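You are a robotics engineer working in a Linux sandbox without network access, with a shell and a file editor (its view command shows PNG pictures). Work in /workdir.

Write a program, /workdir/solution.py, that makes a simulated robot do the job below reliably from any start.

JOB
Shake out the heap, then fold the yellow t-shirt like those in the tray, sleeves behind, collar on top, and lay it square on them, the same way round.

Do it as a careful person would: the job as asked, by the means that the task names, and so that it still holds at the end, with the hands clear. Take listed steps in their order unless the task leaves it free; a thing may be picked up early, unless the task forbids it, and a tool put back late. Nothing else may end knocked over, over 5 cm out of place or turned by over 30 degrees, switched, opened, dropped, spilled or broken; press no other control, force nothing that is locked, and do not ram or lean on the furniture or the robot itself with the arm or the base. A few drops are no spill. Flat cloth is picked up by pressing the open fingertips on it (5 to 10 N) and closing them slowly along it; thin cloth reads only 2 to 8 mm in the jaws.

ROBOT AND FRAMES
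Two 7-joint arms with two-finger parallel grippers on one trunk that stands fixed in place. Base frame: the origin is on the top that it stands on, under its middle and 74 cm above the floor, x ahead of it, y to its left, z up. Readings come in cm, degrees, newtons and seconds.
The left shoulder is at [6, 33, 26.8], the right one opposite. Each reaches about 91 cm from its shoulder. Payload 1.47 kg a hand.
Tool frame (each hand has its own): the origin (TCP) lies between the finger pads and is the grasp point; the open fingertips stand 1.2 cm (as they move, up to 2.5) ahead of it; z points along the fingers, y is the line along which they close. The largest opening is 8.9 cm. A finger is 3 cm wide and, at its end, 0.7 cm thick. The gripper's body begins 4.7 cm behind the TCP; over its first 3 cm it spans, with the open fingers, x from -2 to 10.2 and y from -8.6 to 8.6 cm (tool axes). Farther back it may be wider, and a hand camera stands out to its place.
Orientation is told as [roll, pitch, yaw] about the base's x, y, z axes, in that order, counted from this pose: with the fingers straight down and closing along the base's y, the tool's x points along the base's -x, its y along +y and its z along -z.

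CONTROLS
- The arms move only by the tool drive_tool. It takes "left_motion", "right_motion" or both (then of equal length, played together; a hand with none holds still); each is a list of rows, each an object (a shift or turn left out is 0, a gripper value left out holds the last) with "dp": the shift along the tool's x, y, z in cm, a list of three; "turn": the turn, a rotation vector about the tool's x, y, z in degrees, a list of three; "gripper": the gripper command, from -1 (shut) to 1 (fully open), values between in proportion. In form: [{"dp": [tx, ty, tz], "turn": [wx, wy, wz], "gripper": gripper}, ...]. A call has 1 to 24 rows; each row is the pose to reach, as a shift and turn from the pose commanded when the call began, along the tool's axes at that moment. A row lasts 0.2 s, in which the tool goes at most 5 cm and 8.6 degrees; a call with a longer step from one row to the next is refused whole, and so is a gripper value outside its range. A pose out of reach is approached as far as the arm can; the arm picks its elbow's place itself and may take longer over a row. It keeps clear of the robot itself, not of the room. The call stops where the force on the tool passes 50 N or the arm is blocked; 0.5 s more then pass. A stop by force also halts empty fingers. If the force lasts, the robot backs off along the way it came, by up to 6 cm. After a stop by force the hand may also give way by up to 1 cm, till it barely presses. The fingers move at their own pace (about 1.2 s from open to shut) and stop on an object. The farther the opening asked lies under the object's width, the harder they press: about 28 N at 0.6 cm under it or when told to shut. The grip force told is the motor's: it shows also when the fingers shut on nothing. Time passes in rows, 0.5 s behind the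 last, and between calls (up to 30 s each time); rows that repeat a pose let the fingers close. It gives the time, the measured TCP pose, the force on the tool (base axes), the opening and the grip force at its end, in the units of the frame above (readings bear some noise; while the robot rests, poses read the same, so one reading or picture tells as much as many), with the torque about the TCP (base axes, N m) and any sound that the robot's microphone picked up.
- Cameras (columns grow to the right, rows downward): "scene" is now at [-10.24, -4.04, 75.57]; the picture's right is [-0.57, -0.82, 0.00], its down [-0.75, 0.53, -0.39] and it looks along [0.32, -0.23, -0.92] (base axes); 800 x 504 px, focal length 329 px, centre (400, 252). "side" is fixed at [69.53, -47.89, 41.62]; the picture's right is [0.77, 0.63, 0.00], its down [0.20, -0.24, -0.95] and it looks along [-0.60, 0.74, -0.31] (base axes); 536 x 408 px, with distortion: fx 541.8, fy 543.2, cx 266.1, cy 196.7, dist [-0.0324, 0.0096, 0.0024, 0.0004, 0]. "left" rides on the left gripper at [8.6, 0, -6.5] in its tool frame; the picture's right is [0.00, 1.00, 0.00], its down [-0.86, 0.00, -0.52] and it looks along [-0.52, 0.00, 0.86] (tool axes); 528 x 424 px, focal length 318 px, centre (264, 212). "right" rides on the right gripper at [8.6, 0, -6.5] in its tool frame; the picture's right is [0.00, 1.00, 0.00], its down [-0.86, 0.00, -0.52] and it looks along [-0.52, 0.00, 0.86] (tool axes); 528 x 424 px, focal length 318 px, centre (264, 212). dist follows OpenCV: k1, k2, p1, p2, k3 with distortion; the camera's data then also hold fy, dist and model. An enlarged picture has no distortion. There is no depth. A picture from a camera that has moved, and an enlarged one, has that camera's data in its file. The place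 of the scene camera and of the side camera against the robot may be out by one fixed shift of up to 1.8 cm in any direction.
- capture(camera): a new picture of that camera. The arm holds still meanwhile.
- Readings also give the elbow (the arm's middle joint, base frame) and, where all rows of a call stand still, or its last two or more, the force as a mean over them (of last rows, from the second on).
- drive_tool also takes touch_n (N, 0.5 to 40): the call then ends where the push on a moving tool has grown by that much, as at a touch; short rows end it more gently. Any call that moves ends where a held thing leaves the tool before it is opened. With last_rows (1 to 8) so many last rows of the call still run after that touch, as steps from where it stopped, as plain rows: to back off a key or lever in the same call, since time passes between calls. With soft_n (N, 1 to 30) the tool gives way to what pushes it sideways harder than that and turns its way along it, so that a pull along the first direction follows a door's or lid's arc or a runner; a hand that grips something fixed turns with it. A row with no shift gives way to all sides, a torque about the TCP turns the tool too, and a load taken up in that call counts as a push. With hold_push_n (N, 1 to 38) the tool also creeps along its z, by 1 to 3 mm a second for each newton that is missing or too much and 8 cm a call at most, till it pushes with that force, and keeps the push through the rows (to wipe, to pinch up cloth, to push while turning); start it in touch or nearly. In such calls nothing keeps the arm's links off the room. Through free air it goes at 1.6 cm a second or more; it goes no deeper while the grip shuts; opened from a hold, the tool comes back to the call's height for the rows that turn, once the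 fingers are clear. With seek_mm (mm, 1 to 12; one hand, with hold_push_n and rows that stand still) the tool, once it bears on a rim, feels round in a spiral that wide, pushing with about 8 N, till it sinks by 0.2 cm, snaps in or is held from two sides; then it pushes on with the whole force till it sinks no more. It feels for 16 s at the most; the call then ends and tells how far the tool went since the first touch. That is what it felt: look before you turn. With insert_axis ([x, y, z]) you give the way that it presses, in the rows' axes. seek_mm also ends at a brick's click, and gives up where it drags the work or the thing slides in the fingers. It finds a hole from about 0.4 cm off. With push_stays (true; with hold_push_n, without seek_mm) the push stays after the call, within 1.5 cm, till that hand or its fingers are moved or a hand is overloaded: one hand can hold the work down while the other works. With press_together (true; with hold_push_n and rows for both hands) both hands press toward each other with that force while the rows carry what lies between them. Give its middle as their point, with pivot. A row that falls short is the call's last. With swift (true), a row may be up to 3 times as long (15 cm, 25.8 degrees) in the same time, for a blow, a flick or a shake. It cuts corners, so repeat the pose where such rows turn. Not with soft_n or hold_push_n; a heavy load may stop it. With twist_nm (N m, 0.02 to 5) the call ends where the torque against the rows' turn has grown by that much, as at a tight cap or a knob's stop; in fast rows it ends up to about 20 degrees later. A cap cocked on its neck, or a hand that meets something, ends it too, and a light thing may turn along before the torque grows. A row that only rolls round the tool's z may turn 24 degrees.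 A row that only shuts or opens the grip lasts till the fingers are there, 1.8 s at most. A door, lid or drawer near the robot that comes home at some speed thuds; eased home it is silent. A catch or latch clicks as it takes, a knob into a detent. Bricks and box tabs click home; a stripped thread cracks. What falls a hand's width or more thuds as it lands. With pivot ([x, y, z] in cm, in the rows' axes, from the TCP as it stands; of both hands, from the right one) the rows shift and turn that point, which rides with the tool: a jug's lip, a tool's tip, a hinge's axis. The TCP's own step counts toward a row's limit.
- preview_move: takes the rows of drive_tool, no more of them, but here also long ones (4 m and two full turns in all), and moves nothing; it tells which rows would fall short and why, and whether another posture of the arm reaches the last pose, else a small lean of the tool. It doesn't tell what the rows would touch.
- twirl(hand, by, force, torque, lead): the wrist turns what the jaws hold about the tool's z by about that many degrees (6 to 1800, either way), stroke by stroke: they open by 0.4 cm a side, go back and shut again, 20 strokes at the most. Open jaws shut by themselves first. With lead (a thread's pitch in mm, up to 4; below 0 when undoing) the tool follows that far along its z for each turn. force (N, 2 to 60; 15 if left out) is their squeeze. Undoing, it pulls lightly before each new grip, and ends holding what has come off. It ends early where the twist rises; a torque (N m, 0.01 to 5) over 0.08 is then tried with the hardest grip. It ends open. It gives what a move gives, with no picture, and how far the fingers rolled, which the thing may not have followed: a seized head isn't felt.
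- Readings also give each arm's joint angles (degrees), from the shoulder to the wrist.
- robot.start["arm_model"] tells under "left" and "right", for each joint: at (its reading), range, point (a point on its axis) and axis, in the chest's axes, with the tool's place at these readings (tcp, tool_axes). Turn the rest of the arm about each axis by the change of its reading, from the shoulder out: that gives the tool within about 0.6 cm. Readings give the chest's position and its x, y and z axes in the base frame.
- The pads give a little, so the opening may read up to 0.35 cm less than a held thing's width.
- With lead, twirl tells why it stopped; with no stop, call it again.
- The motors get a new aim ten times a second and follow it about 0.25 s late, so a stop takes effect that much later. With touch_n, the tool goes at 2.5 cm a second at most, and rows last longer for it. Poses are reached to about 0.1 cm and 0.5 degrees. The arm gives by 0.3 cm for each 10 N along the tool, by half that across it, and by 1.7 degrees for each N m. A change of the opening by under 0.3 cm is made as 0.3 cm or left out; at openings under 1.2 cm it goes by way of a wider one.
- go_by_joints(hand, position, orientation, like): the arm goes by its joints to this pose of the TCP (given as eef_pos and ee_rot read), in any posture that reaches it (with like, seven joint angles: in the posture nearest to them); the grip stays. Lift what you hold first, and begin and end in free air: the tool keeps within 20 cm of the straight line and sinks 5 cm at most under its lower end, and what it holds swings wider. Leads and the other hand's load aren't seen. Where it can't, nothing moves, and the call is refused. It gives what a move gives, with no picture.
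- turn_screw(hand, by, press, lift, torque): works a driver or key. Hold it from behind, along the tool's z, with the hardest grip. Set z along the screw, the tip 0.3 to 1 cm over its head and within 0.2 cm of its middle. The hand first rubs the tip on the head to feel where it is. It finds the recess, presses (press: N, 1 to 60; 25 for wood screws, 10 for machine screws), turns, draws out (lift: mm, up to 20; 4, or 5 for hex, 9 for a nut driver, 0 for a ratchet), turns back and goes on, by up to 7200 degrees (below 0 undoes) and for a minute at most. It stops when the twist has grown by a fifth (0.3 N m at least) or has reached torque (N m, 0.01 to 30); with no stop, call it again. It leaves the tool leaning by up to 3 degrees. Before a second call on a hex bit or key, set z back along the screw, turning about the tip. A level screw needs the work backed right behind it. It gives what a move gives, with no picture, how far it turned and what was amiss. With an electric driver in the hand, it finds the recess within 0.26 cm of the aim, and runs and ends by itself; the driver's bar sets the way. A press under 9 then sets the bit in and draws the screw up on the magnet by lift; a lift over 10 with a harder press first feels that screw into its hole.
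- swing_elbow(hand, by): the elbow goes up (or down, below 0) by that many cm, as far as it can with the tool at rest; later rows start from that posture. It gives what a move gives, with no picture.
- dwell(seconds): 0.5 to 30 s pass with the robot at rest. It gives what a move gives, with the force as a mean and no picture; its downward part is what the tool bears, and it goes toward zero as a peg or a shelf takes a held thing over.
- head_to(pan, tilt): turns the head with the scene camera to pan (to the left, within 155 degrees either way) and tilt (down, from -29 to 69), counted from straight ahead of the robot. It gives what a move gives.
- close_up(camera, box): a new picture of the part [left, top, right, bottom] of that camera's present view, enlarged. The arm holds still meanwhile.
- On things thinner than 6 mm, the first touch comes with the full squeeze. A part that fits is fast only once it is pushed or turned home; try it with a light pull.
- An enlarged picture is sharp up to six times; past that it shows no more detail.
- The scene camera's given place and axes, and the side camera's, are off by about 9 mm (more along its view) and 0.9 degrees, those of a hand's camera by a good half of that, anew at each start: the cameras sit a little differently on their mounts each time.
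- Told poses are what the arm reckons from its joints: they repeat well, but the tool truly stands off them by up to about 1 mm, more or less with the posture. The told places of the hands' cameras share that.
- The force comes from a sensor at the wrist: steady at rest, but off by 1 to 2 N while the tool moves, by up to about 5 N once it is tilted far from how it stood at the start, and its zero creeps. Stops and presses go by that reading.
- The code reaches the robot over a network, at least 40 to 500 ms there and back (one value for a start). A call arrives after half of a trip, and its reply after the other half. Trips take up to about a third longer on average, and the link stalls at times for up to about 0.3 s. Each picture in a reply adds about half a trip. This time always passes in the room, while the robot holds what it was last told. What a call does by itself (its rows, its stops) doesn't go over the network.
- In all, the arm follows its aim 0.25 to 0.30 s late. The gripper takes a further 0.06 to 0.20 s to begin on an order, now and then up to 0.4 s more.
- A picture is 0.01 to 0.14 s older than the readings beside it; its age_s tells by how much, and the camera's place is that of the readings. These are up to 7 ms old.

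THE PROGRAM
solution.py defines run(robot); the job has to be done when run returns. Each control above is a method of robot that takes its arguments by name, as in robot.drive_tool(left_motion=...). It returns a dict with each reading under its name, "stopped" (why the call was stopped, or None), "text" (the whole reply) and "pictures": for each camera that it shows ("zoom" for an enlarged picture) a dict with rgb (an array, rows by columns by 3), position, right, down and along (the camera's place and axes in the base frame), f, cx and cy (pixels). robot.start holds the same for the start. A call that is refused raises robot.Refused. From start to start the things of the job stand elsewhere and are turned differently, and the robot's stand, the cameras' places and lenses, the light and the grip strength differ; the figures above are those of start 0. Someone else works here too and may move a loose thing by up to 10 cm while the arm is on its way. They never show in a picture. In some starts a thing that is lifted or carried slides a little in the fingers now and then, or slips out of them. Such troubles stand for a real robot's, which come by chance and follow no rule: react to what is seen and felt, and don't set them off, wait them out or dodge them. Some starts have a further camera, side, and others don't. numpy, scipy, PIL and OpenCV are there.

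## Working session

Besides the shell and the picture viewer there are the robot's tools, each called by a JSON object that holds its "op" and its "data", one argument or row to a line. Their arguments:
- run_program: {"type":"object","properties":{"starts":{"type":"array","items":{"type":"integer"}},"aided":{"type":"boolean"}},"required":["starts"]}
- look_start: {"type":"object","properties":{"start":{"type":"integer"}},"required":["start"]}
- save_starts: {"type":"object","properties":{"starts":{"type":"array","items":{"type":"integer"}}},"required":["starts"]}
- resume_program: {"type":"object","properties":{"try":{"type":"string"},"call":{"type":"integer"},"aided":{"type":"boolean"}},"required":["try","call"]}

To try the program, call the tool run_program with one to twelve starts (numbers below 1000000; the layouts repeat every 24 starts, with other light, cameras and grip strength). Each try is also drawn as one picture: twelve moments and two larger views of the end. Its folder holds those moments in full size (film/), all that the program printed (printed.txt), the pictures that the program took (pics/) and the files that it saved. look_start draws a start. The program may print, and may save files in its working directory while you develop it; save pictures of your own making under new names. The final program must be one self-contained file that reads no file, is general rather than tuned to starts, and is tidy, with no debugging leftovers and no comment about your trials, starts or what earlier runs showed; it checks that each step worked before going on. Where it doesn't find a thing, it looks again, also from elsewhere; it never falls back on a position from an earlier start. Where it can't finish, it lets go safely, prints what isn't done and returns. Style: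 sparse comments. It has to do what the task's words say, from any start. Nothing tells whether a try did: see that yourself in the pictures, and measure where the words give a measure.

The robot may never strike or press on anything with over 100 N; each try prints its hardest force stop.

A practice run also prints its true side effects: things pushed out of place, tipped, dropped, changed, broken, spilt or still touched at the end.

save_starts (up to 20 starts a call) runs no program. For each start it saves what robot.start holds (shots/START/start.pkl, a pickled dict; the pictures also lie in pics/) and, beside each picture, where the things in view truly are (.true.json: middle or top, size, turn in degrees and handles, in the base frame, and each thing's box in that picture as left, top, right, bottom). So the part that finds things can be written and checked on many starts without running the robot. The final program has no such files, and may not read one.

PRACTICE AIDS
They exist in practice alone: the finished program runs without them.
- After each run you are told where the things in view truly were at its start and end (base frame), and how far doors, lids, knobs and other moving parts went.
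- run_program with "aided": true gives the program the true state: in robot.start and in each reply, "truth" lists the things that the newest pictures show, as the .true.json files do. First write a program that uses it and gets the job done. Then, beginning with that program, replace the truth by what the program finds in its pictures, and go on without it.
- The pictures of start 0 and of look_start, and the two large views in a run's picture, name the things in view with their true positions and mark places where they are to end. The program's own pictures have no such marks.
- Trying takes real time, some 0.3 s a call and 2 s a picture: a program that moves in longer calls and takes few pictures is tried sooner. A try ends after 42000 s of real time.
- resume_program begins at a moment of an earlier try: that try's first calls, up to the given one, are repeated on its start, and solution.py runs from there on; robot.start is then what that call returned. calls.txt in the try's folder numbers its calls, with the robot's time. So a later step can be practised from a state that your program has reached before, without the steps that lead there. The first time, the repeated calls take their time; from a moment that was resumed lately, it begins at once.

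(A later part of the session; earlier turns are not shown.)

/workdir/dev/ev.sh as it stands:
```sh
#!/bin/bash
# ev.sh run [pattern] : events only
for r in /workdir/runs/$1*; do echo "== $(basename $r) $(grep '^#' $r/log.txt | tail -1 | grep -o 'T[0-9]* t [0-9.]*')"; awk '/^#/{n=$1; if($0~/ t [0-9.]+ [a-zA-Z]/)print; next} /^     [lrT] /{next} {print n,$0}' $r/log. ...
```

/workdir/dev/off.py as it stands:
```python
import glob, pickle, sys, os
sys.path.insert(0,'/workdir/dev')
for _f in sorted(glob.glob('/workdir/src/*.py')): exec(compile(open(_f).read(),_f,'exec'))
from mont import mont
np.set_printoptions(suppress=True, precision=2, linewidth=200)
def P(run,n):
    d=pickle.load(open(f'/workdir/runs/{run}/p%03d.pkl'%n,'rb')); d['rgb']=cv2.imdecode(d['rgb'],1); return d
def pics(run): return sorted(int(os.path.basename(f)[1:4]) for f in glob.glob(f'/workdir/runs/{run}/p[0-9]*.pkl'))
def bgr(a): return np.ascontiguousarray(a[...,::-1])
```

View /workdir/view/a.jpg

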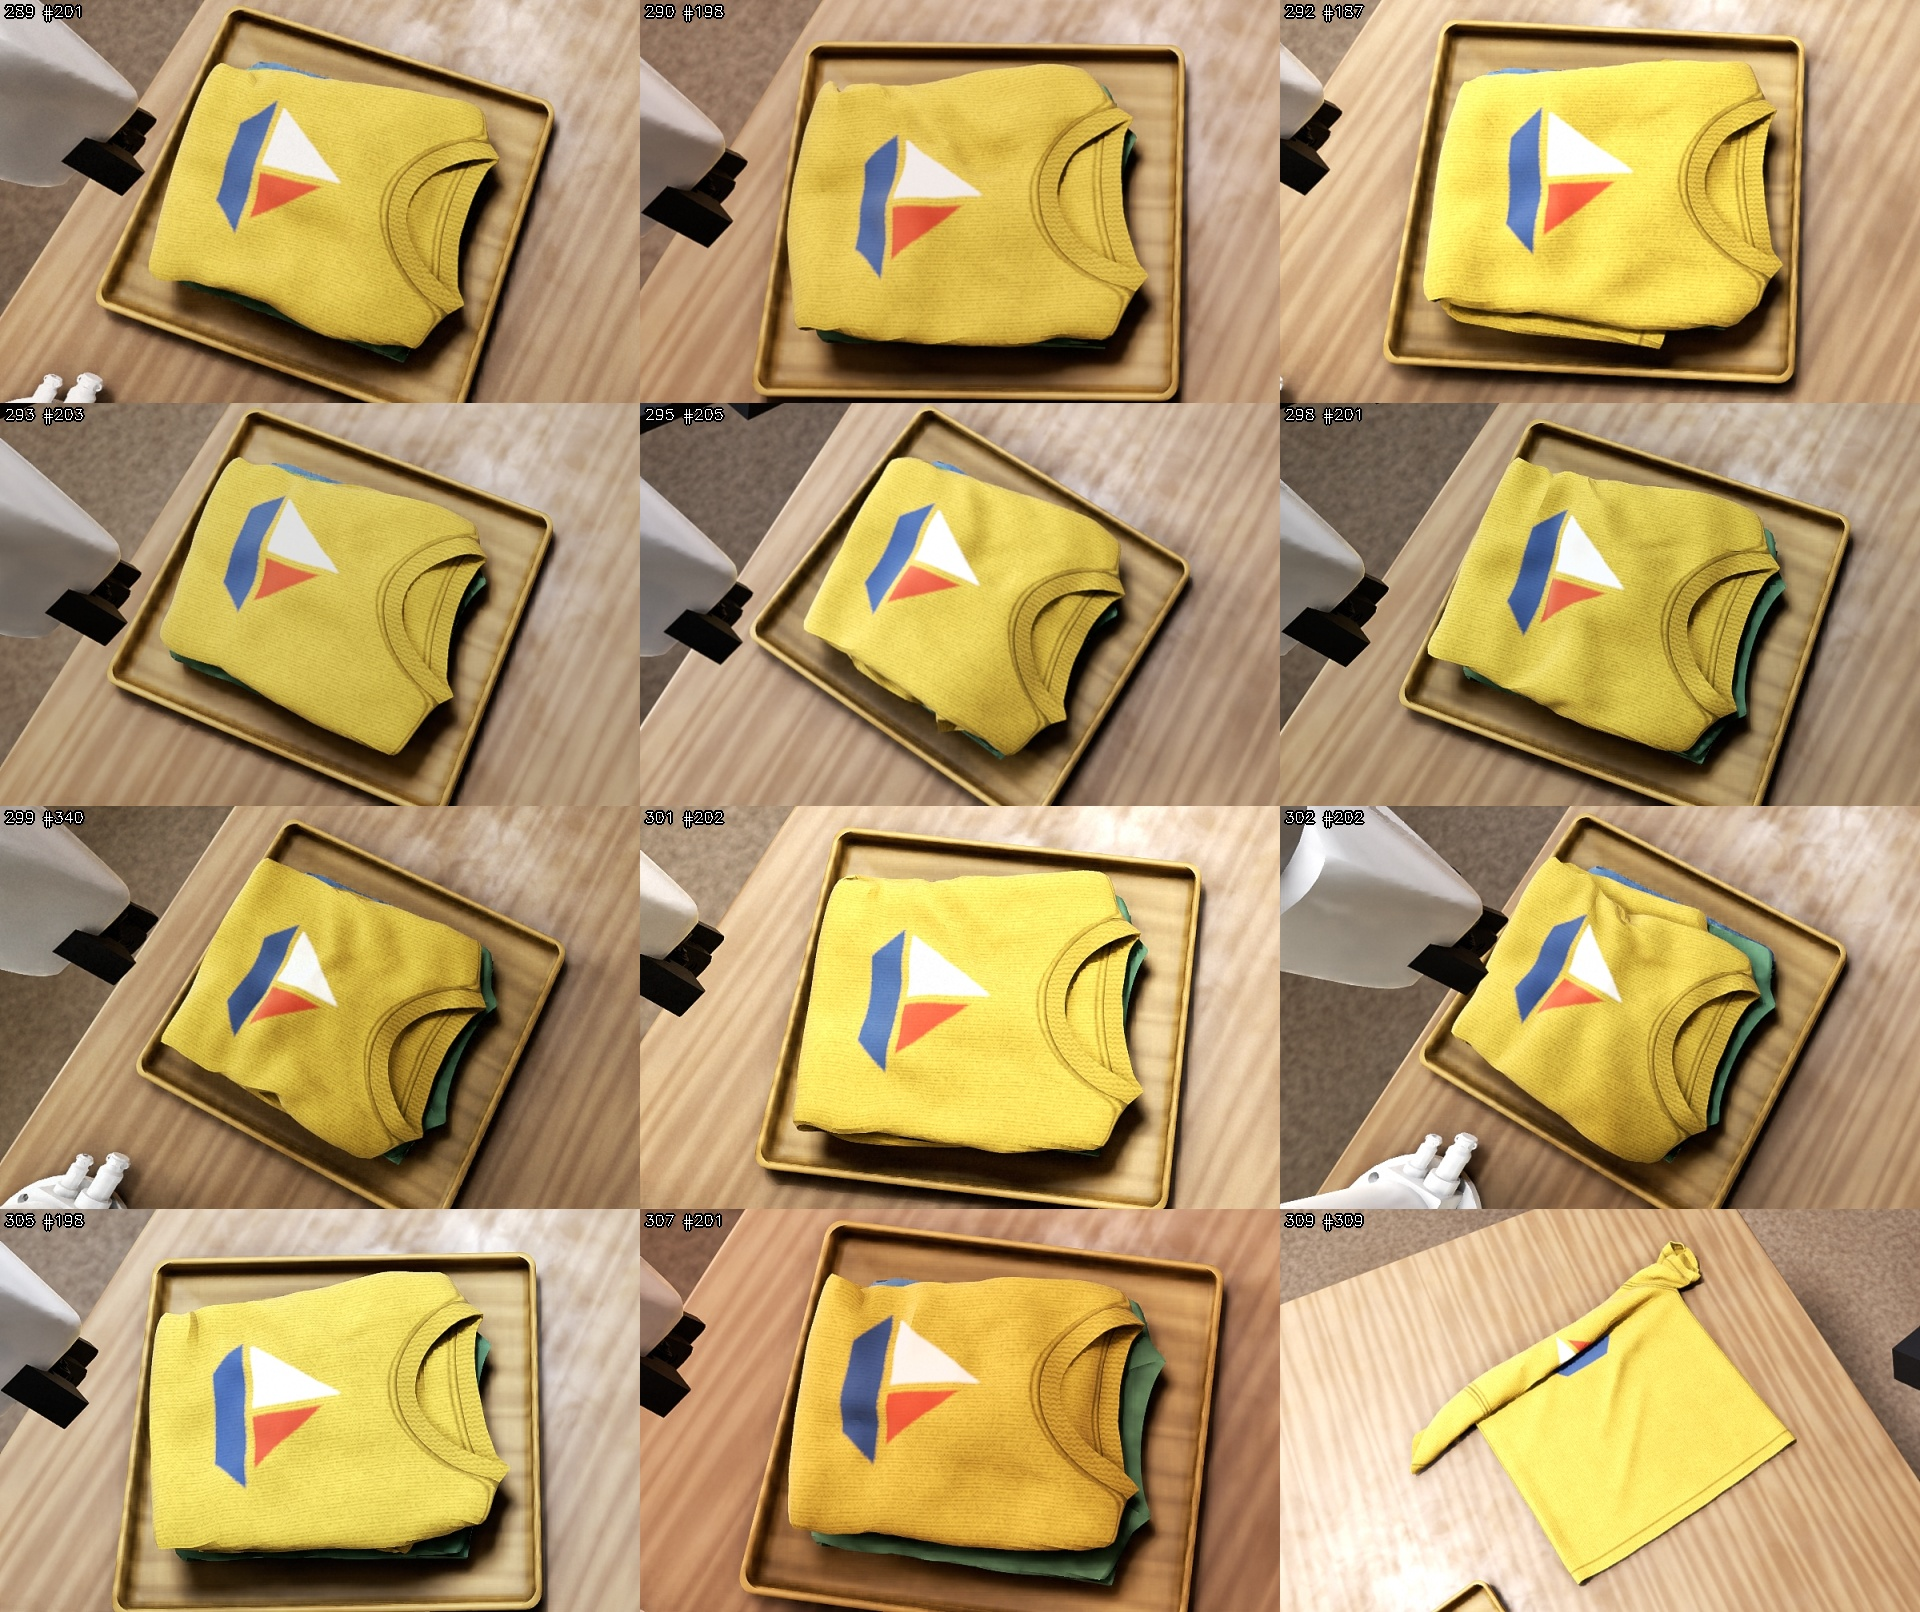

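```bash
cd /workdir; dev/ev.sh 035_start299 . 210 | head -110; T=1 python3 dev/se.py 4 480 035_start299:0:20
```

```text
== 035_start299 T7609 t 570.4
 STAGE survey
#8 pile [-21.5 -21.4] -86.39 [19.4 23.5]
#19 calib [0.17, 0.11, -0.00, 0.32, 0.53, 0.79, 0.32, 0.20, -0.93] 4 0.02
#24 pile [-21.4 -20.7] 92.32 [18.9 22.8]
#24 table 46.5 84.0 43.0 43.0 place [-24. 9.] 186.0
#24 STAGE shake_out
#31 SEE
#31 hem None False
#31 cuff left 0.98 (([24.4, -9. ]), ([0.6, 0.8]))
#31 cuff right 0.98 (([24.4, -9. ]), ([0.6, 0.8]))
#39 calib [0.12, -0.13, 0.06, 0.29, 0.91, 0.65, 0.02, 0.69, -0.98] 6 0.02
#42 SEE
#42 cuff right 0.98 (([23.7, -8.2]), ([0.6, 0.8]))
#43 short right 13 [ 15.8 -12.3 61.4 144.5 0. 0. 0. ] 3.22
#44 short right 13 [ 15.5 -12.5 61.4 144.5 -6.4 -6.4 0. ] 5.48
#45 short right 14 [ 11.4 -14.8 61.3 146. 9. -15.6 0. ] 7.29
#46 short right 14 [ 11. -14.9 61.3 146. -0. -18. 0. ] 8.52
#47 short right 15 [ 1. -14.9 61.3 167.2 -0. -18. 0. ] 8.21
#48 short right 15 [ 1. -15.3 61.1 167.2 -0. -28. 0. ] 9.42
#49 take margin -0.23 {'r': ([ 23.9, -8.1, 3.1, -37. , 2.4, 3.2, 4.3])}
#55 widths [0.24]
#60 SEE
#60 cuff left 0.30 (([-49.7, 9.5]), ([0.1, 1. ]))
#61 take margin 10.36 {'l': ([ -49.7, 9.7, 3.1, -183.8, 0.3, 4. , 4.3])}
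#67 widths [0.16]
#69 Trying again: the cloth is not in the fingers.
#77 STAGE shake_out
#79 SEE
#79 hem None False
#79 cuff left 0.36 (([-33.6, 2.6]), ([ 1. , -0.1]))
#79 cuff right 1.06 (([-52. , -36.8]), ([ 0.1, -1. ]))
#79 cuff right 1.06 (([-52. , -36.8]), ([ 0.1, -1. ]))
#80 short right 18 [-42. 16.1 57.8 -10. 21. -36.4 0. ] -0.23
#81 short right 18 [-42.8 15.4 57.2 -10. -0. -60. 0. ] 0.16
#82 short right 18 [-41.7 15.7 57.2 -10. 30. -52. 0. ] -1.09
#83 short right 18 [-42.8 15.4 57.2 -10. -0. -60. 0. ] 0.16
#84 short right 18 [-42. 16.1 57.8 -10. 21. -36.4 0. ] -0.23
#85 short right 18 [-42.8 15.4 57.2 -10. -0. -60. 0. ] 0.16
#85 Trying again: the cloth is out of reach.
#85 STAGE shake_out
#87 SEE
#87 hem None False
#87 cuff left 0.36 (([-33.7, 2.4]), ([ 1. , -0.1]))
#87 cuff right 0.42 (([-52.1, -36.8]), ([ 0.1, -1. ]))
#87 cuff right 0.42 (([-52.1, -36.8]), ([ 0.1, -1. ]))
#88 short right 18 [-42. 16.1 57.8 -10. 21. -36.4 0. ] -0.23
#89 short right 18 [-42.8 15.4 57.2 -10. -0. -60. 0. ] 0.16
#90 short right 18 [-41.7 15.7 57.2 -10. 30. -52. 0. ] -1.09
#91 short right 18 [-42.8 15.4 57.2 -10. -0. -60. 0. ] 0.16
#92 short right 18 [-42. 16.1 57.8 -10. 21. -36.4 0. ] -0.23
#93 short right 18 [-42.8 15.4 57.2 -10. -0. -60. 0. ] 0.16
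#93 Trying again: the cloth is out of reach.
#93 STAGE shake_out
#95 SEE
#95 hem None False
#95 cuff left 0.36 (([-33.7, 2.3]), ([ 1. , -0.1]))
#95 cuff right 0.36 (([-33.7, 2.3]), ([ 1. , -0.1]))
#95 cuff right 0.36 (([-33.7, 2.3]), ([ 1. , -0.1]))
#96 take margin 1.04 {'r': ([-33.5, 2.3, 3.1, 84.4, 4. , -0.4, 4.3])}
#102 widths [0.4]
#106 SEE
#106 cuff left 0.54 (([-29.2, -0.9]), ([ 1. , -0.3]))
#107 take margin 4.69 {'l': ([ -29. , -1. , 3.1, -107.9, 3.8, -1.2, 4.3])}
#113 widths [0.32]
#117 drive_tool [2] {'touch_n': 3.5} T2532 t 190.5 stopped in row 2 (right hand): the force on the tool changed by as much as was asked; the commanded pose now lies on the row's line, as far along as the tool g
#117 ! stopped in row 2 (right hand): the force on the tool changed by as much as was asked; the commanded pose now lies on the row's line, as far along as the tool got
#117 span 50.08
#125 SEE
#125 cuff left 0.17 (([-34.8, 1.7]), ([ 0.6, -0.8]))
#128 STAGE shake_out
#130 SEE
#130 hem [[-62.30, 21.19], [-58.06, -11.64]] False
#131 take margin 1.98 {'r': ([-58.7, -9.9, 2.9, 97.4, -1.7, -18.2, 4.3]), 'l': ([ -62. , 18.3, 3. , -262.6, 4.7, -10.4, 4.3])}
#137 widths [0.6, 0.32]
#139 drive_tool [10] {'swift': True} T3369 t 230.2 stopped in row 5 (right hand): the arm was blocked; the commanded pose is now the measured one 
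#139 ! the right forearm leant on something, up to 19 N
#139 ! stops so far: 1
#139 ! stopped in row 5 (right hand): the arm was blocked; the commanded pose is now the measured one
#139 Trying again: stopped in row 5 (right hand): the arm was blocked; the commanded pose is now the measured one.
#141 ! stops so far: 1
#142 ! stops so far: 1
#144 ! stops so far: 1
#145 ! stops so far: 1
#147 ! stops so far: 1
#148 ! stops so far: 1
#148 STAGE shake_out
#150 SEE
#150 hem None False
#150 cuff left 0.45 (([-60.4, 0.6]), ([-1. , -0.1]))
#150 cuff right 0.47 (([-52.3, -37.5]), ([-0.2, -1. ]))
#150 cuff right 0.47 (([-52.3, -37.5]), ([-0.2, -1. ]))
#151 short right 18 [-42. 16.1 57.8 -10. 21. -36.4 0. ] -0.23
#152 short right 18 [-42.8 15.4 57.2 -10. -0. -60. 0. ] 0.16
#153 short right 18 [-41.7 15.7 57.2 -10. 30. -52. 0. ] -1.09
#154 short right 18 [-42. 16.1 57.8 -10. 21. -36.4 0. ] -0.23
#155 short right 18 [-42.8 15.4 57.2 -10. -0. -60. 0. ] 0.16
#156 short right 18 [-42. 16.1 57.8 -10. 21. -36.4 0. ] -0.23
#156 Trying again: the cloth is out of reach.
#156 STAGE shake_out
#158 SEE
#158 hem None False
#158 cuff left 0.45 (([-60.4, 0.7]), ([-1. , -0.1]))
#158 cuff right 0.43 (([-60.3, -0.2]), ([-1. , -0.1]))
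#158 cuff right 0.43 (([-60.3, -0.2]), ([-1. , -0.1]))
#159 take margin 1.04 {'r': ([-60.3, -1.2, 2.8, 273.3, 3. , -24.9, 4.3])}
#160 ! stops so far: 1
#162 ! stops so far: 1
#164 ! stops so far: 1
#165 ! stops so far: 1
20
```

View /workdir/view/a.jpg

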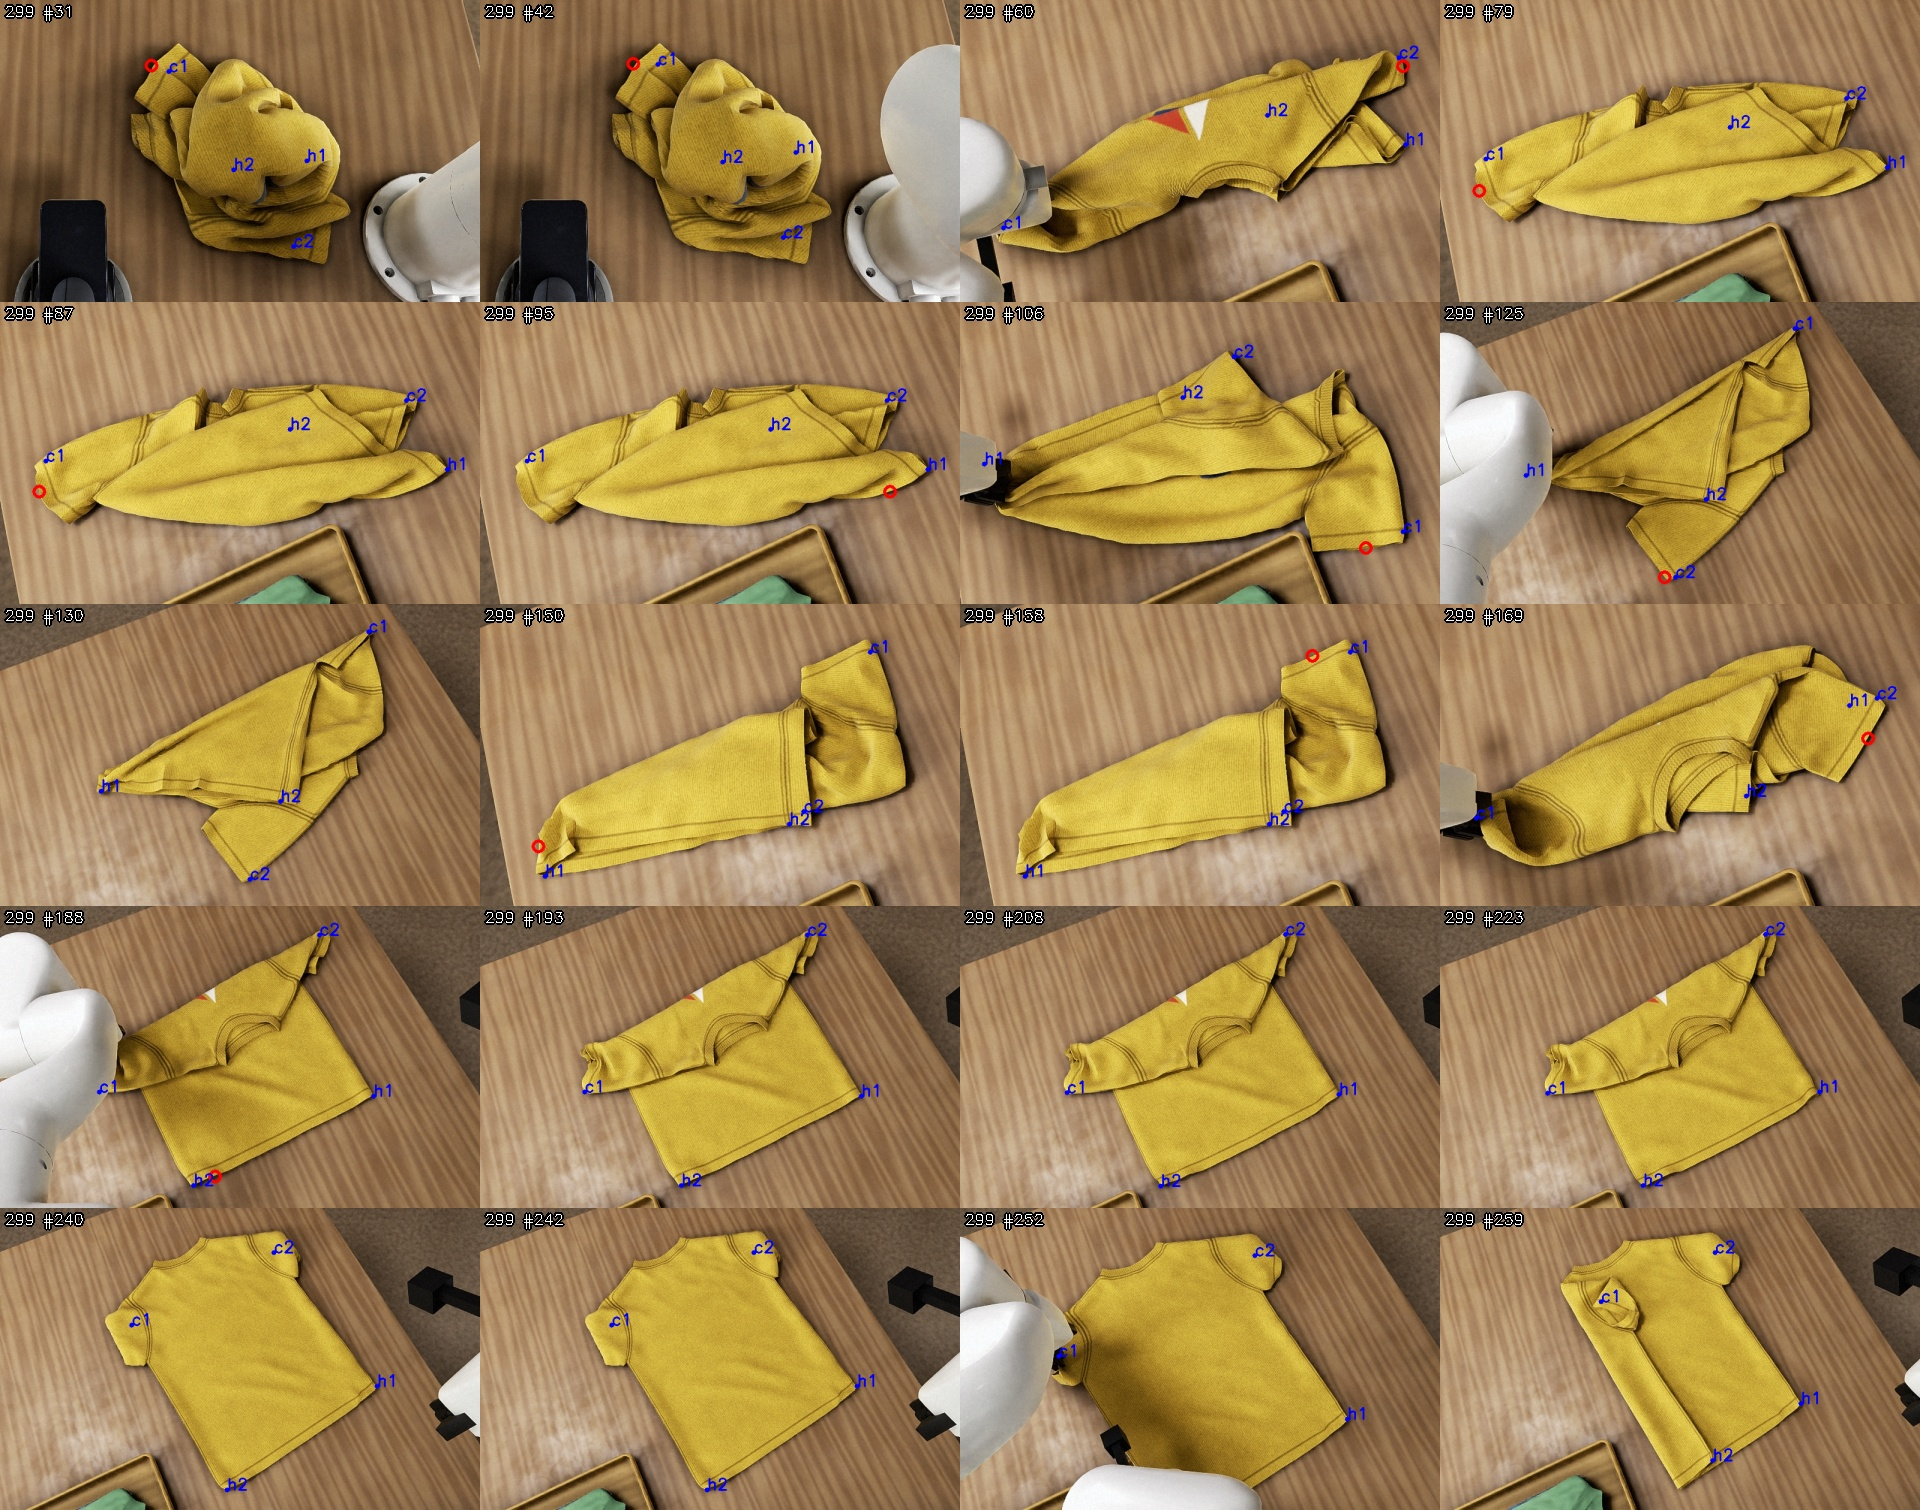

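```bash
cd /workdir; f=runs/035_start299/log.txt; awk '/^#/{n=substr($1,2)+0} (n>=131&&n<=141)||(n>=191&&n<=233)' $f | grep -v '^     T\|stops so far' | cut -c1-230 | sed 's/  */ /g' | head -150
```

```text
#131 preview_move [24] {} T3048 t None every row is in reach
take margin 1.9837489128112793 {'r': array([-58.7, -9.9, 2.9, 97.4, -1.7, -18.2, 4.3]), 'l': array([ -62. , 18.3, 3. , -262.6, 4.7, -10.4, 4.3])}
#132 drive_tool [7] {'swift': True} T3060 t 216.3 
 l [-61.99, 18.76, 14.08] [-5.0, 1.2, -82.7] [-0.1, -0.4, -0.3] 4.32 0.0 [152 50 28 63 -21 66 -85]
 r [-58.49, -9.36, 14.02] [-1.3, 7.1, -82.8] [0.2, 0.2, -0.3] 4.32 0.1 [145 49 28 65 -29 68 77]
#133 capture [] {'camera': 'scene'} T3062 t None 
#134 drive_tool [1] {'swift': True} T3066 t 217.9 
 l [-62.34, 18.54, 7.3] [-5.6, 1.1, -82.7] [-0.6, -0.9, 1.4] 4.32 0.1 [152 55 27 67 -24 58 -84]
 r [-59.07, -9.33, 7.49] [4.0, 9.1, -83.0] [0.1, 0.6, 3.1] 4.32 0.1 [151 58 24 58 -32 70 79]
#135 capture [] {'camera': 'scene'} T3068 t None 
#136 drive_tool [3] {'touch_n': 12} T3108 t 221.2 
 l [-61.82, 18.29, 3.08] [-2.5, 10.5, -82.5] [2.1, 0.3, 9.5] 4.4 2.4 [148 63 31 61 -18 60 -90]
 r [-58.58, -10.12, 2.76] [4.0, 17.7, -82.3] [-0.1, 0.1, 7.9] 4.4 1.3 [154 57 19 68 -40 60 89]
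#137 drive_tool [8] {'hold_push_n': 6} T3183 t 223.7 
 l [-59.97, 18.5, 3.15] [-3.0, 10.9, -82.7] [-1.4, -0.5, 5.1] 0.32 8.5 [144 58 32 71 -18 56 -90]
 r [-56.54, -9.83, 2.88] [4.7, 17.8, -82.0] [-1.2, -0.7, 6.2] 0.6 5.7 [152 53 19 75 -40 58 90]
widths [0.6, 0.32]
#138 drive_tool [14] {'swift': True} T3311 t 228.1 
 l [-51.8, 13.11, 51.72] [-13.5, 24.0, -0.1] [0.1, -0.4, -0.8] 0.28 8.0 [147 15 22 61 -14 79 -11]
 r [-24.21, 11.13, 51.56] [35.2, -24.3, -0.1] [0.6, -0.7, 1.2] 0.44 25.1 [113 9 34 72 -47 96 -48]
#139 drive_tool [10] {'swift': True} T3369 t 230.2 stopped in row 5 (right hand): the arm was blocked; the commanded pose is now the measured one 
 l [-51.61, 17.11, 53.25] [-14.1, 25.5, -0.9] [0.3, -1.6, -1.8] 0.28 8.2 [147 12 26 63 -15 79 -7]
 r [-23.95, 14.09, 52.16] [32.9, -23.3, -0.3] [0.7, -0.9, 1.2] 0.44 24.6 [119 15 28 61 -47 99 -51]
 ! the right forearm leant on something, up to 19 N
 ! stopped in row 5 (right hand): the arm was blocked; the commanded pose is now the measured one
Trying again: stopped in row 5 (right hand): the arm was blocked; the commanded pose is now the measured one.
#140 preview_move [5] {} T3380 t None every row is in reach
#141 drive_tool [9] {} T3458 t 233.2 
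 l [-50.69, 17.74, 63.41] [-26.3, 56.1, -1.3] [-0.1, -0.3, -0.3] 2.2 0.1 [140 -8 26 88 -17 42 7]
#191 drive_tool [6] {'swift': True} T5231 t 317.6 
 r [-19.97, -27.12, 33.94] [0.2, 0.1, -13.2] [-0.1, -0.2, -0.1] 2.88 0.0 [139 -45 18 133 12 90 -15]
STAGE shake_out
#192 capture [] {'camera': 'scene'} T5233 t None 
#193 close_up [] {'camera': 'scene', 'box': [193, 137, 560, 368]} T5236 t None 
SEE
hem [[-33.31639707830651, -2.605547891391982], [-34.015720209444694, 28.365119544512623]] False
#194 preview_move [24] {} T5239 t None every row is in reach
take margin 2.344661399272269 {'r': array([-32.9, -0.1, 3.1, 91.3, 4. , 0.1, 4.3]), 'l': array([ -33.4, 25.8, 3. , -268.7, 4.2, -8.9, 4.3])}
#195 drive_tool [6] {'swift': True} T5246 t 322.2 
 l [-33.3, 26.21, 14.04] [-4.1, 0.0, -88.8] [-0.2, 0.0, -0.2] 4.36 0.2 [ 156 -9 14 143 4 42 -102]
 r [-32.97, -0.15, 14.0] [-4.0, -0.3, -88.7] [0.0, -0.3, 0.0] 4.32 0.0 [115 13 25 119 -3 47 50]
#196 capture [] {'camera': 'scene'} T5248 t None 
#197 drive_tool [1] {'swift': True} T5255 t 324.6 
 l [-33.28, 26.11, 6.58] [-4.1, 0.0, -88.8] [-0.3, -0.1, 0.0] 4.36 0.1 [154 2 16 147 0 27 -99]
 r [-32.8, -0.0, 6.59] [-3.8, 0.2, -88.7] [-0.5, -0.2, -0.2] 4.32 0.2 [116 21 23 122 -9 36 54]
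#198 capture [] {'camera': 'scene'} T5257 t None 
#199 drive_tool [3] {'touch_n': 12} T5275 t 327.5 
 l [-33.42, 25.82, 3.06] [-3.8, 8.9, -88.9] [-0.2, -0.2, -0.2] 4.32 0.0 [ 147 10 20 145 15 25 -116]
 r [-32.88, -0.14, 3.09] [-4.3, -0.1, -88.7] [-0.3, 0.0, 0.0] 4.32 0.0 [117 26 22 122 -12 31 55]
#200 drive_tool [8] {'hold_push_n': 6} T5312 t 329.5 stopped in row 6 (right hand): the arm was blocked (forearm on the robot's body); the commanded pose is now the measured one 
 l [-34.22, 25.74, 2.9] [-3.9, 8.6, -88.6] [0.4, 0.4, 2.3] 0.6 0.8 [ 147 11 20 143 13 24 -114]
 r [-33.56, 0.04, 2.72] [-4.4, 0.1, -89.0] [-0.5, -0.2, 1.0] 1.44 0.3 [118 27 21 121 -12 31 56]
 ! the right forearm leant on something, up to 51 N
 ! hardest press of base, trunk or arm so far: 50 N
 ! stopped in row 6 (right hand): the arm was blocked (forearm on the robot's body); the commanded pose is now the measured one
#201 drive_tool [1] {} T5333 t 330.5 stopped in row 1 (right hand): the arm was blocked (forearm on the robot's body); the commanded pose is now the measured one 
 l [-34.24, 25.77, 2.97] [-3.7, 8.5, -88.5] [-0.2, 0.2, 1.3] 0.28 5.4 [ 147 11 20 143 13 25 -113]
 r [-33.54, 0.1, 2.81] [-4.5, 0.1, -89.1] [-0.7, 0.1, 1.6] 0.32 11.4 [118 27 21 121 -12 31 56]
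 ! hardest press of base, trunk or arm so far: 50 N
 ! stopped in row 1 (right hand): the arm was blocked (forearm on the robot's body); the commanded pose is now the measured one
Trying again: stopped in row 1 (right hand): the arm was blocked (forearm on the robot's body); the commanded pose is now the measured one.
#202 preview_move [5] {} T5341 t None every row is in reach
#203 drive_tool [7] {} T5393 t 333.1 
 l [-34.35, 26.19, 14.05] [-0.2, 0.2, -88.7] [0.2, 0.7, -0.1] 2.12 0.0 [ 152 -5 19 138 2 47 -100]
 ! hardest press of base, trunk or arm so far: 50 N
#204 preview_move [5] {} T5400 t None every row is in reach
#205 drive_tool [6] {} T5426 t 334.7 stopped in row 2 (right hand): the arm was blocked (forearm on the robot's body); the commanded pose is now the measured one 
 r [-33.47, -0.01, 2.8] [-2.1, 0.1, -89.1] [-0.4, -0.1, -0.2] 2.16 0.2 [120 27 20 120 -14 34 58]
 ! the right forearm leant on something, up to 20 N
 ! hardest press of base, trunk or arm so far: 50 N
 ! stopped in row 2 (right hand): the arm was blocked (forearm on the robot's body); the commanded pose is now the measured one
#206 drive_tool [6] {'swift': True} T5444 t 336.8 
 l [-19.96, 27.03, 33.98] [0.0, 0.2, 13.2] [0.0, -0.1, -0.1] 2.84 0.0 [135 -46 20 133 14 90 -17]
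 r [-20.11, -27.03, 34.11] [0.1, 0.2, -13.2] [-0.2, -0.3, 0.1] 2.88 0.2 [137 -45 19 133 13 90 -16]
 ! hardest press of base, trunk or arm so far: 50 N
STAGE shake_out
#207 capture [] {'camera': 'scene'} T5447 t None 
#208 close_up [] {'camera': 'scene', 'box': [191, 137, 562, 371]} T5449 t None 
SEE
hem [[-32.78877027821644, -2.6410224477522846], [-33.618796507882934, 28.159128146123823]] False
#209 preview_move [24] {} T5452 t None every row is in reach
take margin 2.1942792167486758 {'r': array([-32.2, -0.4, 3.1, 91.5, 4. , 0.1, 4.3]), 'l': array([ -32.9, 25.5, 3. , -268.5, 4.2, -8.9, 4.3])}
#210 drive_tool [6] {'swift': True} T5460 t 341.3 
 l [-32.91, 25.96, 14.0] [-3.7, 0.0, -88.6] [-0.3, 0.2, -0.1] 4.28 0.0 [ 153 -10 17 144 5 42 -103]
 r [-32.19, -0.43, 13.9] [-3.7, 0.1, -88.3] [-0.4, -0.2, -0.3] 4.4 0.1 [110 12 30 120 -5 47 51]
 ! hardest press of base, trunk or arm so far: 50 N
#211 capture [] {'camera': 'scene'} T5462 t None 
#212 drive_tool [1] {'swift': True} T5466 t 343.0 
 l [-32.87, 25.92, 6.52] [-4.2, 0.1, -88.5] [0.0, 0.0, 0.0] 4.28 0.1 [ 152 1 18 148 1 27 -100]
 r [-32.24, -0.48, 6.53] [-3.7, -0.2, -88.4] [0.0, -0.2, -0.3] 4.4 0.0 [114 20 25 123 -10 36 54]
 ! hardest press of base, trunk or arm so far: 50 N
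#213 capture [] {'camera': 'scene'} T5468 t None 
#214 drive_tool [3] {'touch_n': 12} T5485 t 345.9 
 l [-32.96, 25.49, 3.08] [-4.1, 8.8, -88.7] [0.0, 0.2, -0.1] 4.28 0.1 [ 144 9 22 146 15 24 -116]
 r [-32.17, -0.33, 3.08] [-4.2, 0.0, -88.4] [-0.3, 0.0, 0.0] 4.4 0.0 [115 25 23 124 -13 31 56]
 ! hardest press of base, trunk or arm so far: 50 N
#215 drive_tool [8] {'hold_push_n': 6} T5530 t 348.2 stopped in row 8 (right hand): the arm was blocked (forearm on the robot's body); the commanded pose is now the measured one 
 l [-34.5, 25.43, 2.89] [-4.1, 8.5, -88.4] [-0.4, -0.2, 1.2] 0.24 9.6 [ 145 12 21 143 12 24 -113]
 r [-33.37, -0.19, 2.69] [-4.2, 0.3, -88.7] [0.0, 0.3, 0.7] 0.36 4.3 [117 27 22 122 -14 31 58]
 ! the right forearm leant on something, up to 50 N
 ! hardest press of base, trunk or arm so far: 50 N
 ! stopped in row 8 (right hand): the arm was blocked (forearm on the robot's body); the commanded pose is now the measured one
#216 drive_tool [1] {} T5553 t 349.3 stopped in row 1 (right hand): the arm was blocked (forearm on the robot's body); the commanded pose is now the measured one 
 l [-34.49, 25.45, 2.92] [-4.0, 8.6, -88.4] [-0.3, 0.3, 0.7] 0.24 9.7 [ 145 12 21 143 12 24 -113]
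 r [-33.38, -0.17, 2.71] [-4.2, 0.3, -88.7] [-0.6, 0.1, 0.4] 0.36 3.9 [117 27 22 122 -14 31 58]
 ! the right forearm leant on something, up to 25 N
 ! hardest press of base, trunk or arm so far: 50 N
 ! stopped in row 1 (right hand): the arm was blocked (forearm on the robot's body); the commanded pose is now the measured one
Trying again: stopped in row 1 (right hand): the arm was blocked (forearm on the robot's body); the commanded pose is now the measured one.
#217 preview_move [5] {} T5562 t None every row is in reach
#218 drive_tool [7] {} T5626 t 352.7 
 l [-34.7, 25.89, 13.91] [-0.2, 0.0, -88.6] [0.1, 0.1, -0.3] 2.08 0.0 [ 150 -4 20 137 2 47 -100]
 ! hardest press of base, trunk or arm so far: 50 N
#219 preview_move [5] {} T5634 t None every row is in reach
#220 drive_tool [6] {} T5652 t 354.0 stopped in row 1 (right hand): the arm was blocked (arm near the robot's body); the commanded pose is now the measured one 
 r [-33.36, -0.18, 2.71] [-4.2, 0.3, -88.7] [-0.1, 0.1, 0.3] 2.24 0.0 [117 27 23 122 -14 31 58]
 ! hardest press of base, trunk or arm so far: 50 N
 ! stopped in row 1 (right hand): the arm was blocked (arm near the robot's body); the commanded pose is now the measured one
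#221 drive_tool [6] {'swift': True} T5679 t 357.4 
 l [-19.98, 27.01, 34.01] [0.0, 0.0, 13.2] [0.2, 0.4, -0.2] 2.88 0.1 [134 -46 21 133 15 91 -18]
 r [-20.06, -27.1, 34.0] [0.1, 0.0, -13.0] [-0.4, 0.0, -0.2] 3.04 0.0 [134 -46 21 133 14 90 -18]
 ! hardest press of base, trunk or arm so far: 50 N
STAGE shake_out
#222 capture [] {'camera': 'scene'} T5681 t None 
#223 close_up [] {'camera': 'scene', 'box': [190, 137, 563, 372]} T5684 t None 
SEE
hem [[-32.39003994111751, -2.504128503533434], [-33.69148054827308, 28.216181051992738]] False
#224 preview_move [24] {} T5688 t None every row is in reach
take margin 2.1692657120606427 {'r': array([-32. , -0. , 3.1, 92.4, 4. , 0.2, 4.3]), 'l': array([ -33. , 25.6, 3. , -267.6, 4.4, -8.8, 4.3])}
#225 drive_tool [6] {'swift': True} T5696 t 361.7 
 l [-32.99, 26.05, 14.03] [-4.0, 0.0, -87.9] [-0.3, 0.1, -0.4] 4.32 0.1 [ 151 -10 18 144 6 42 -102]
 r [-32.05, 0.02, 14.01] [-4.2, -0.2, -87.4] [-0.2, 0.0, -0.4] 4.24 0.1 [108 12 31 120 -4 47 49]
 ! hardest press of base, trunk or arm so far: 50 N
#226 capture [] {'camera': 'scene'} T5697 t None 
#227 drive_tool [1] {'swift': True} T5702 t 363.5 
 l [-33.04, 25.91, 6.54] [-4.0, 0.0, -87.4] [0.0, -0.1, -0.5] 4.32 0.1 [149 2 20 147 0 27 -98]
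 r [-32.07, -0.05, 6.58] [-3.9, 0.3, -87.9] [-0.6, 0.2, -0.1] 4.24 0.2 [110 21 28 123 -12 36 55]
 ! hardest press of base, trunk or arm so far: 50 N
#228 capture [] {'camera': 'scene'} T5704 t None 
#229 drive_tool [3] {'touch_n': 12} T5717 t 366.4 
 l [-33.0, 25.55, 2.99] [-4.2, 9.3, -87.6] [0.2, 0.2, -0.3] 4.32 0.0 [ 142 10 24 146 15 24 -115]
 r [-31.98, -0.05, 2.99] [-4.0, -0.3, -87.4] [-0.1, 0.1, -0.1] 4.24 0.2 [114 25 24 124 -13 31 54]
 ! hardest press of base, trunk or arm so far: 50 N
#230 drive_tool [8] {'hold_push_n': 6} T5743 t 368.4 stopped in row 6 (right hand): the arm was blocked (forearm on the robot's body); the commanded pose is now the measured one 
 l [-33.87, 25.61, 2.92] [-3.8, 8.8, -87.4] [-0.7, 0.0, 1.2] 1.16 0.5 [ 142 11 24 144 12 24 -112]
 r [-32.62, 0.14, 2.71] [-4.0, 0.0, -87.6] [-0.9, -0.1, 1.1] 1.4 0.4 [115 26 24 122 -14 31 56]
 ! the right forearm leant on something, up to 51 N
 ! hardest press of base, trunk or arm so far: 50 N
 ! stopped in row 6 (right hand): the arm was blocked (forearm on the robot's body); the commanded pose is now the measured one
#231 drive_tool [1] {} T5777 t 370.2 
```

```bash
cd /workdir; cat dev/fitmast.py | head -60; cat dev/fk.py | head -50
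```

```text
exec(open('/workdir/dev/off.py').read())
import re,collections
D=[]
for s in(4,5,2,7):
    for h,p,m,t in pickle.load(open(f'runs/026_start{s}/pv.pkl','rb')):
        k='ok' if 'every row' in t else ('other' if 'another posture' in t else 'none')
        D.append((s,h,p,m,k,'body' in t,'row 1' in t))
print(len(D))
for zs in((0,6),(6,20),(20,35),(35,60)):
    print(zs)
    for lo in range(-4,6,1):
        c=collections.Counter((d[4]+('1' if d[6] else '')) for d in D if lo<=d[3]<lo+1 and zs[0]<=at_tips(d[2])[2]<zs[1]); print('  ',lo,dict(sorted(c.items())))
print(collections.Counter((d[4],d[5]) for d in D))
D=[d for d in D if (d[4]=='ok' or d[5])]
y=np.array([d[4]=='ok' for d in D]); r1=np.array([d[6] for d in D]); L=np.array([d[1]=='left' for d in D])
S=np.zeros((len(D),12,4)); lim=np.zeros(len(D)); AX=np.zeros((len(D),3,3))
for h,k in(('left',L),('right',~L)):
    P_=np.array([d[2] for d in D])[k]; S[k],lim[k]=arm_spheres(h,P_); AX[k]=tool_axes(P_)
pickle.dump((y,r1,L,S,lim,AX,[d[0] for d in D]),open('/tmp/fm.pkl','wb'))
exec(open('/workdir/dev/off.py').read())
import re
AM=pickle.load(open('/workdir/shots/7/start.pkl','rb'))['arm_model']
def fk(h,J):
    m=AM[h]; P_=np.array(m['point']+[m['tcp']],float)+(0,0,26.8); A=np.array(m['axis'],float)
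    for i in range(7):
        R=Rotation.from_rotvec(A[i]*(J[i]-m['at'][i]),degrees=True)
        P_[i+1:]=R.apply(P_[i+1:]-P_[i])+P_[i]
        if i<6: A[i+1:]=R.apply(A[i+1:])
    return P_,A
def states(pat):
    for f in sorted(glob.glob(f'/workdir/runs/{pat}/log.txt')):
        L=open(f).read().split('\n#')
        for blk in L:
            for m in re.finditer(r'\n     ([lr]) (\[.*?\]) (\[.*?\]) .*\[([- \d]+)\]',blk):
                yield f.split('/')[-2],blk.split()[0],{'l':'left','r':'right'}[m[1]],np.array(eval(m[2])),np.array(eval(m[3])),np.array(m[4].split(),float),blk
if __name__=='__main__':
    out=[]
    z=np.arange(8,72,1.); mast=np.c_[-(z-8)*0.235,0*z,z]
    for r,n,h,p,o,J,blk in states('02[1-9]*'):
        P_,A=fk(h,J); s=np.linspace(0,1,21); fa=P_[3]+s[:,None]*(P_[4]-P_[3])
        d=length(fa[:,None]-mast); i,j=np.unravel_index(d.argmin(),d.shape)
        lat=(mast[j]-fa[i])@A[5]
        out.append((d.min(),r,n,h,p,J,s[i],z[j],lat,'LEANT'*('leant' in blk)+'BLOCK'*('blocked' in blk)+'BODY'*("robot's body" in blk)))
    for o in sorted(out,key=lambda o:o[0])[:45]: print('%.1f'%o[0],*o[1:6],'s %.2f z %d lat %.1f'%o[6:9],o[9])
```

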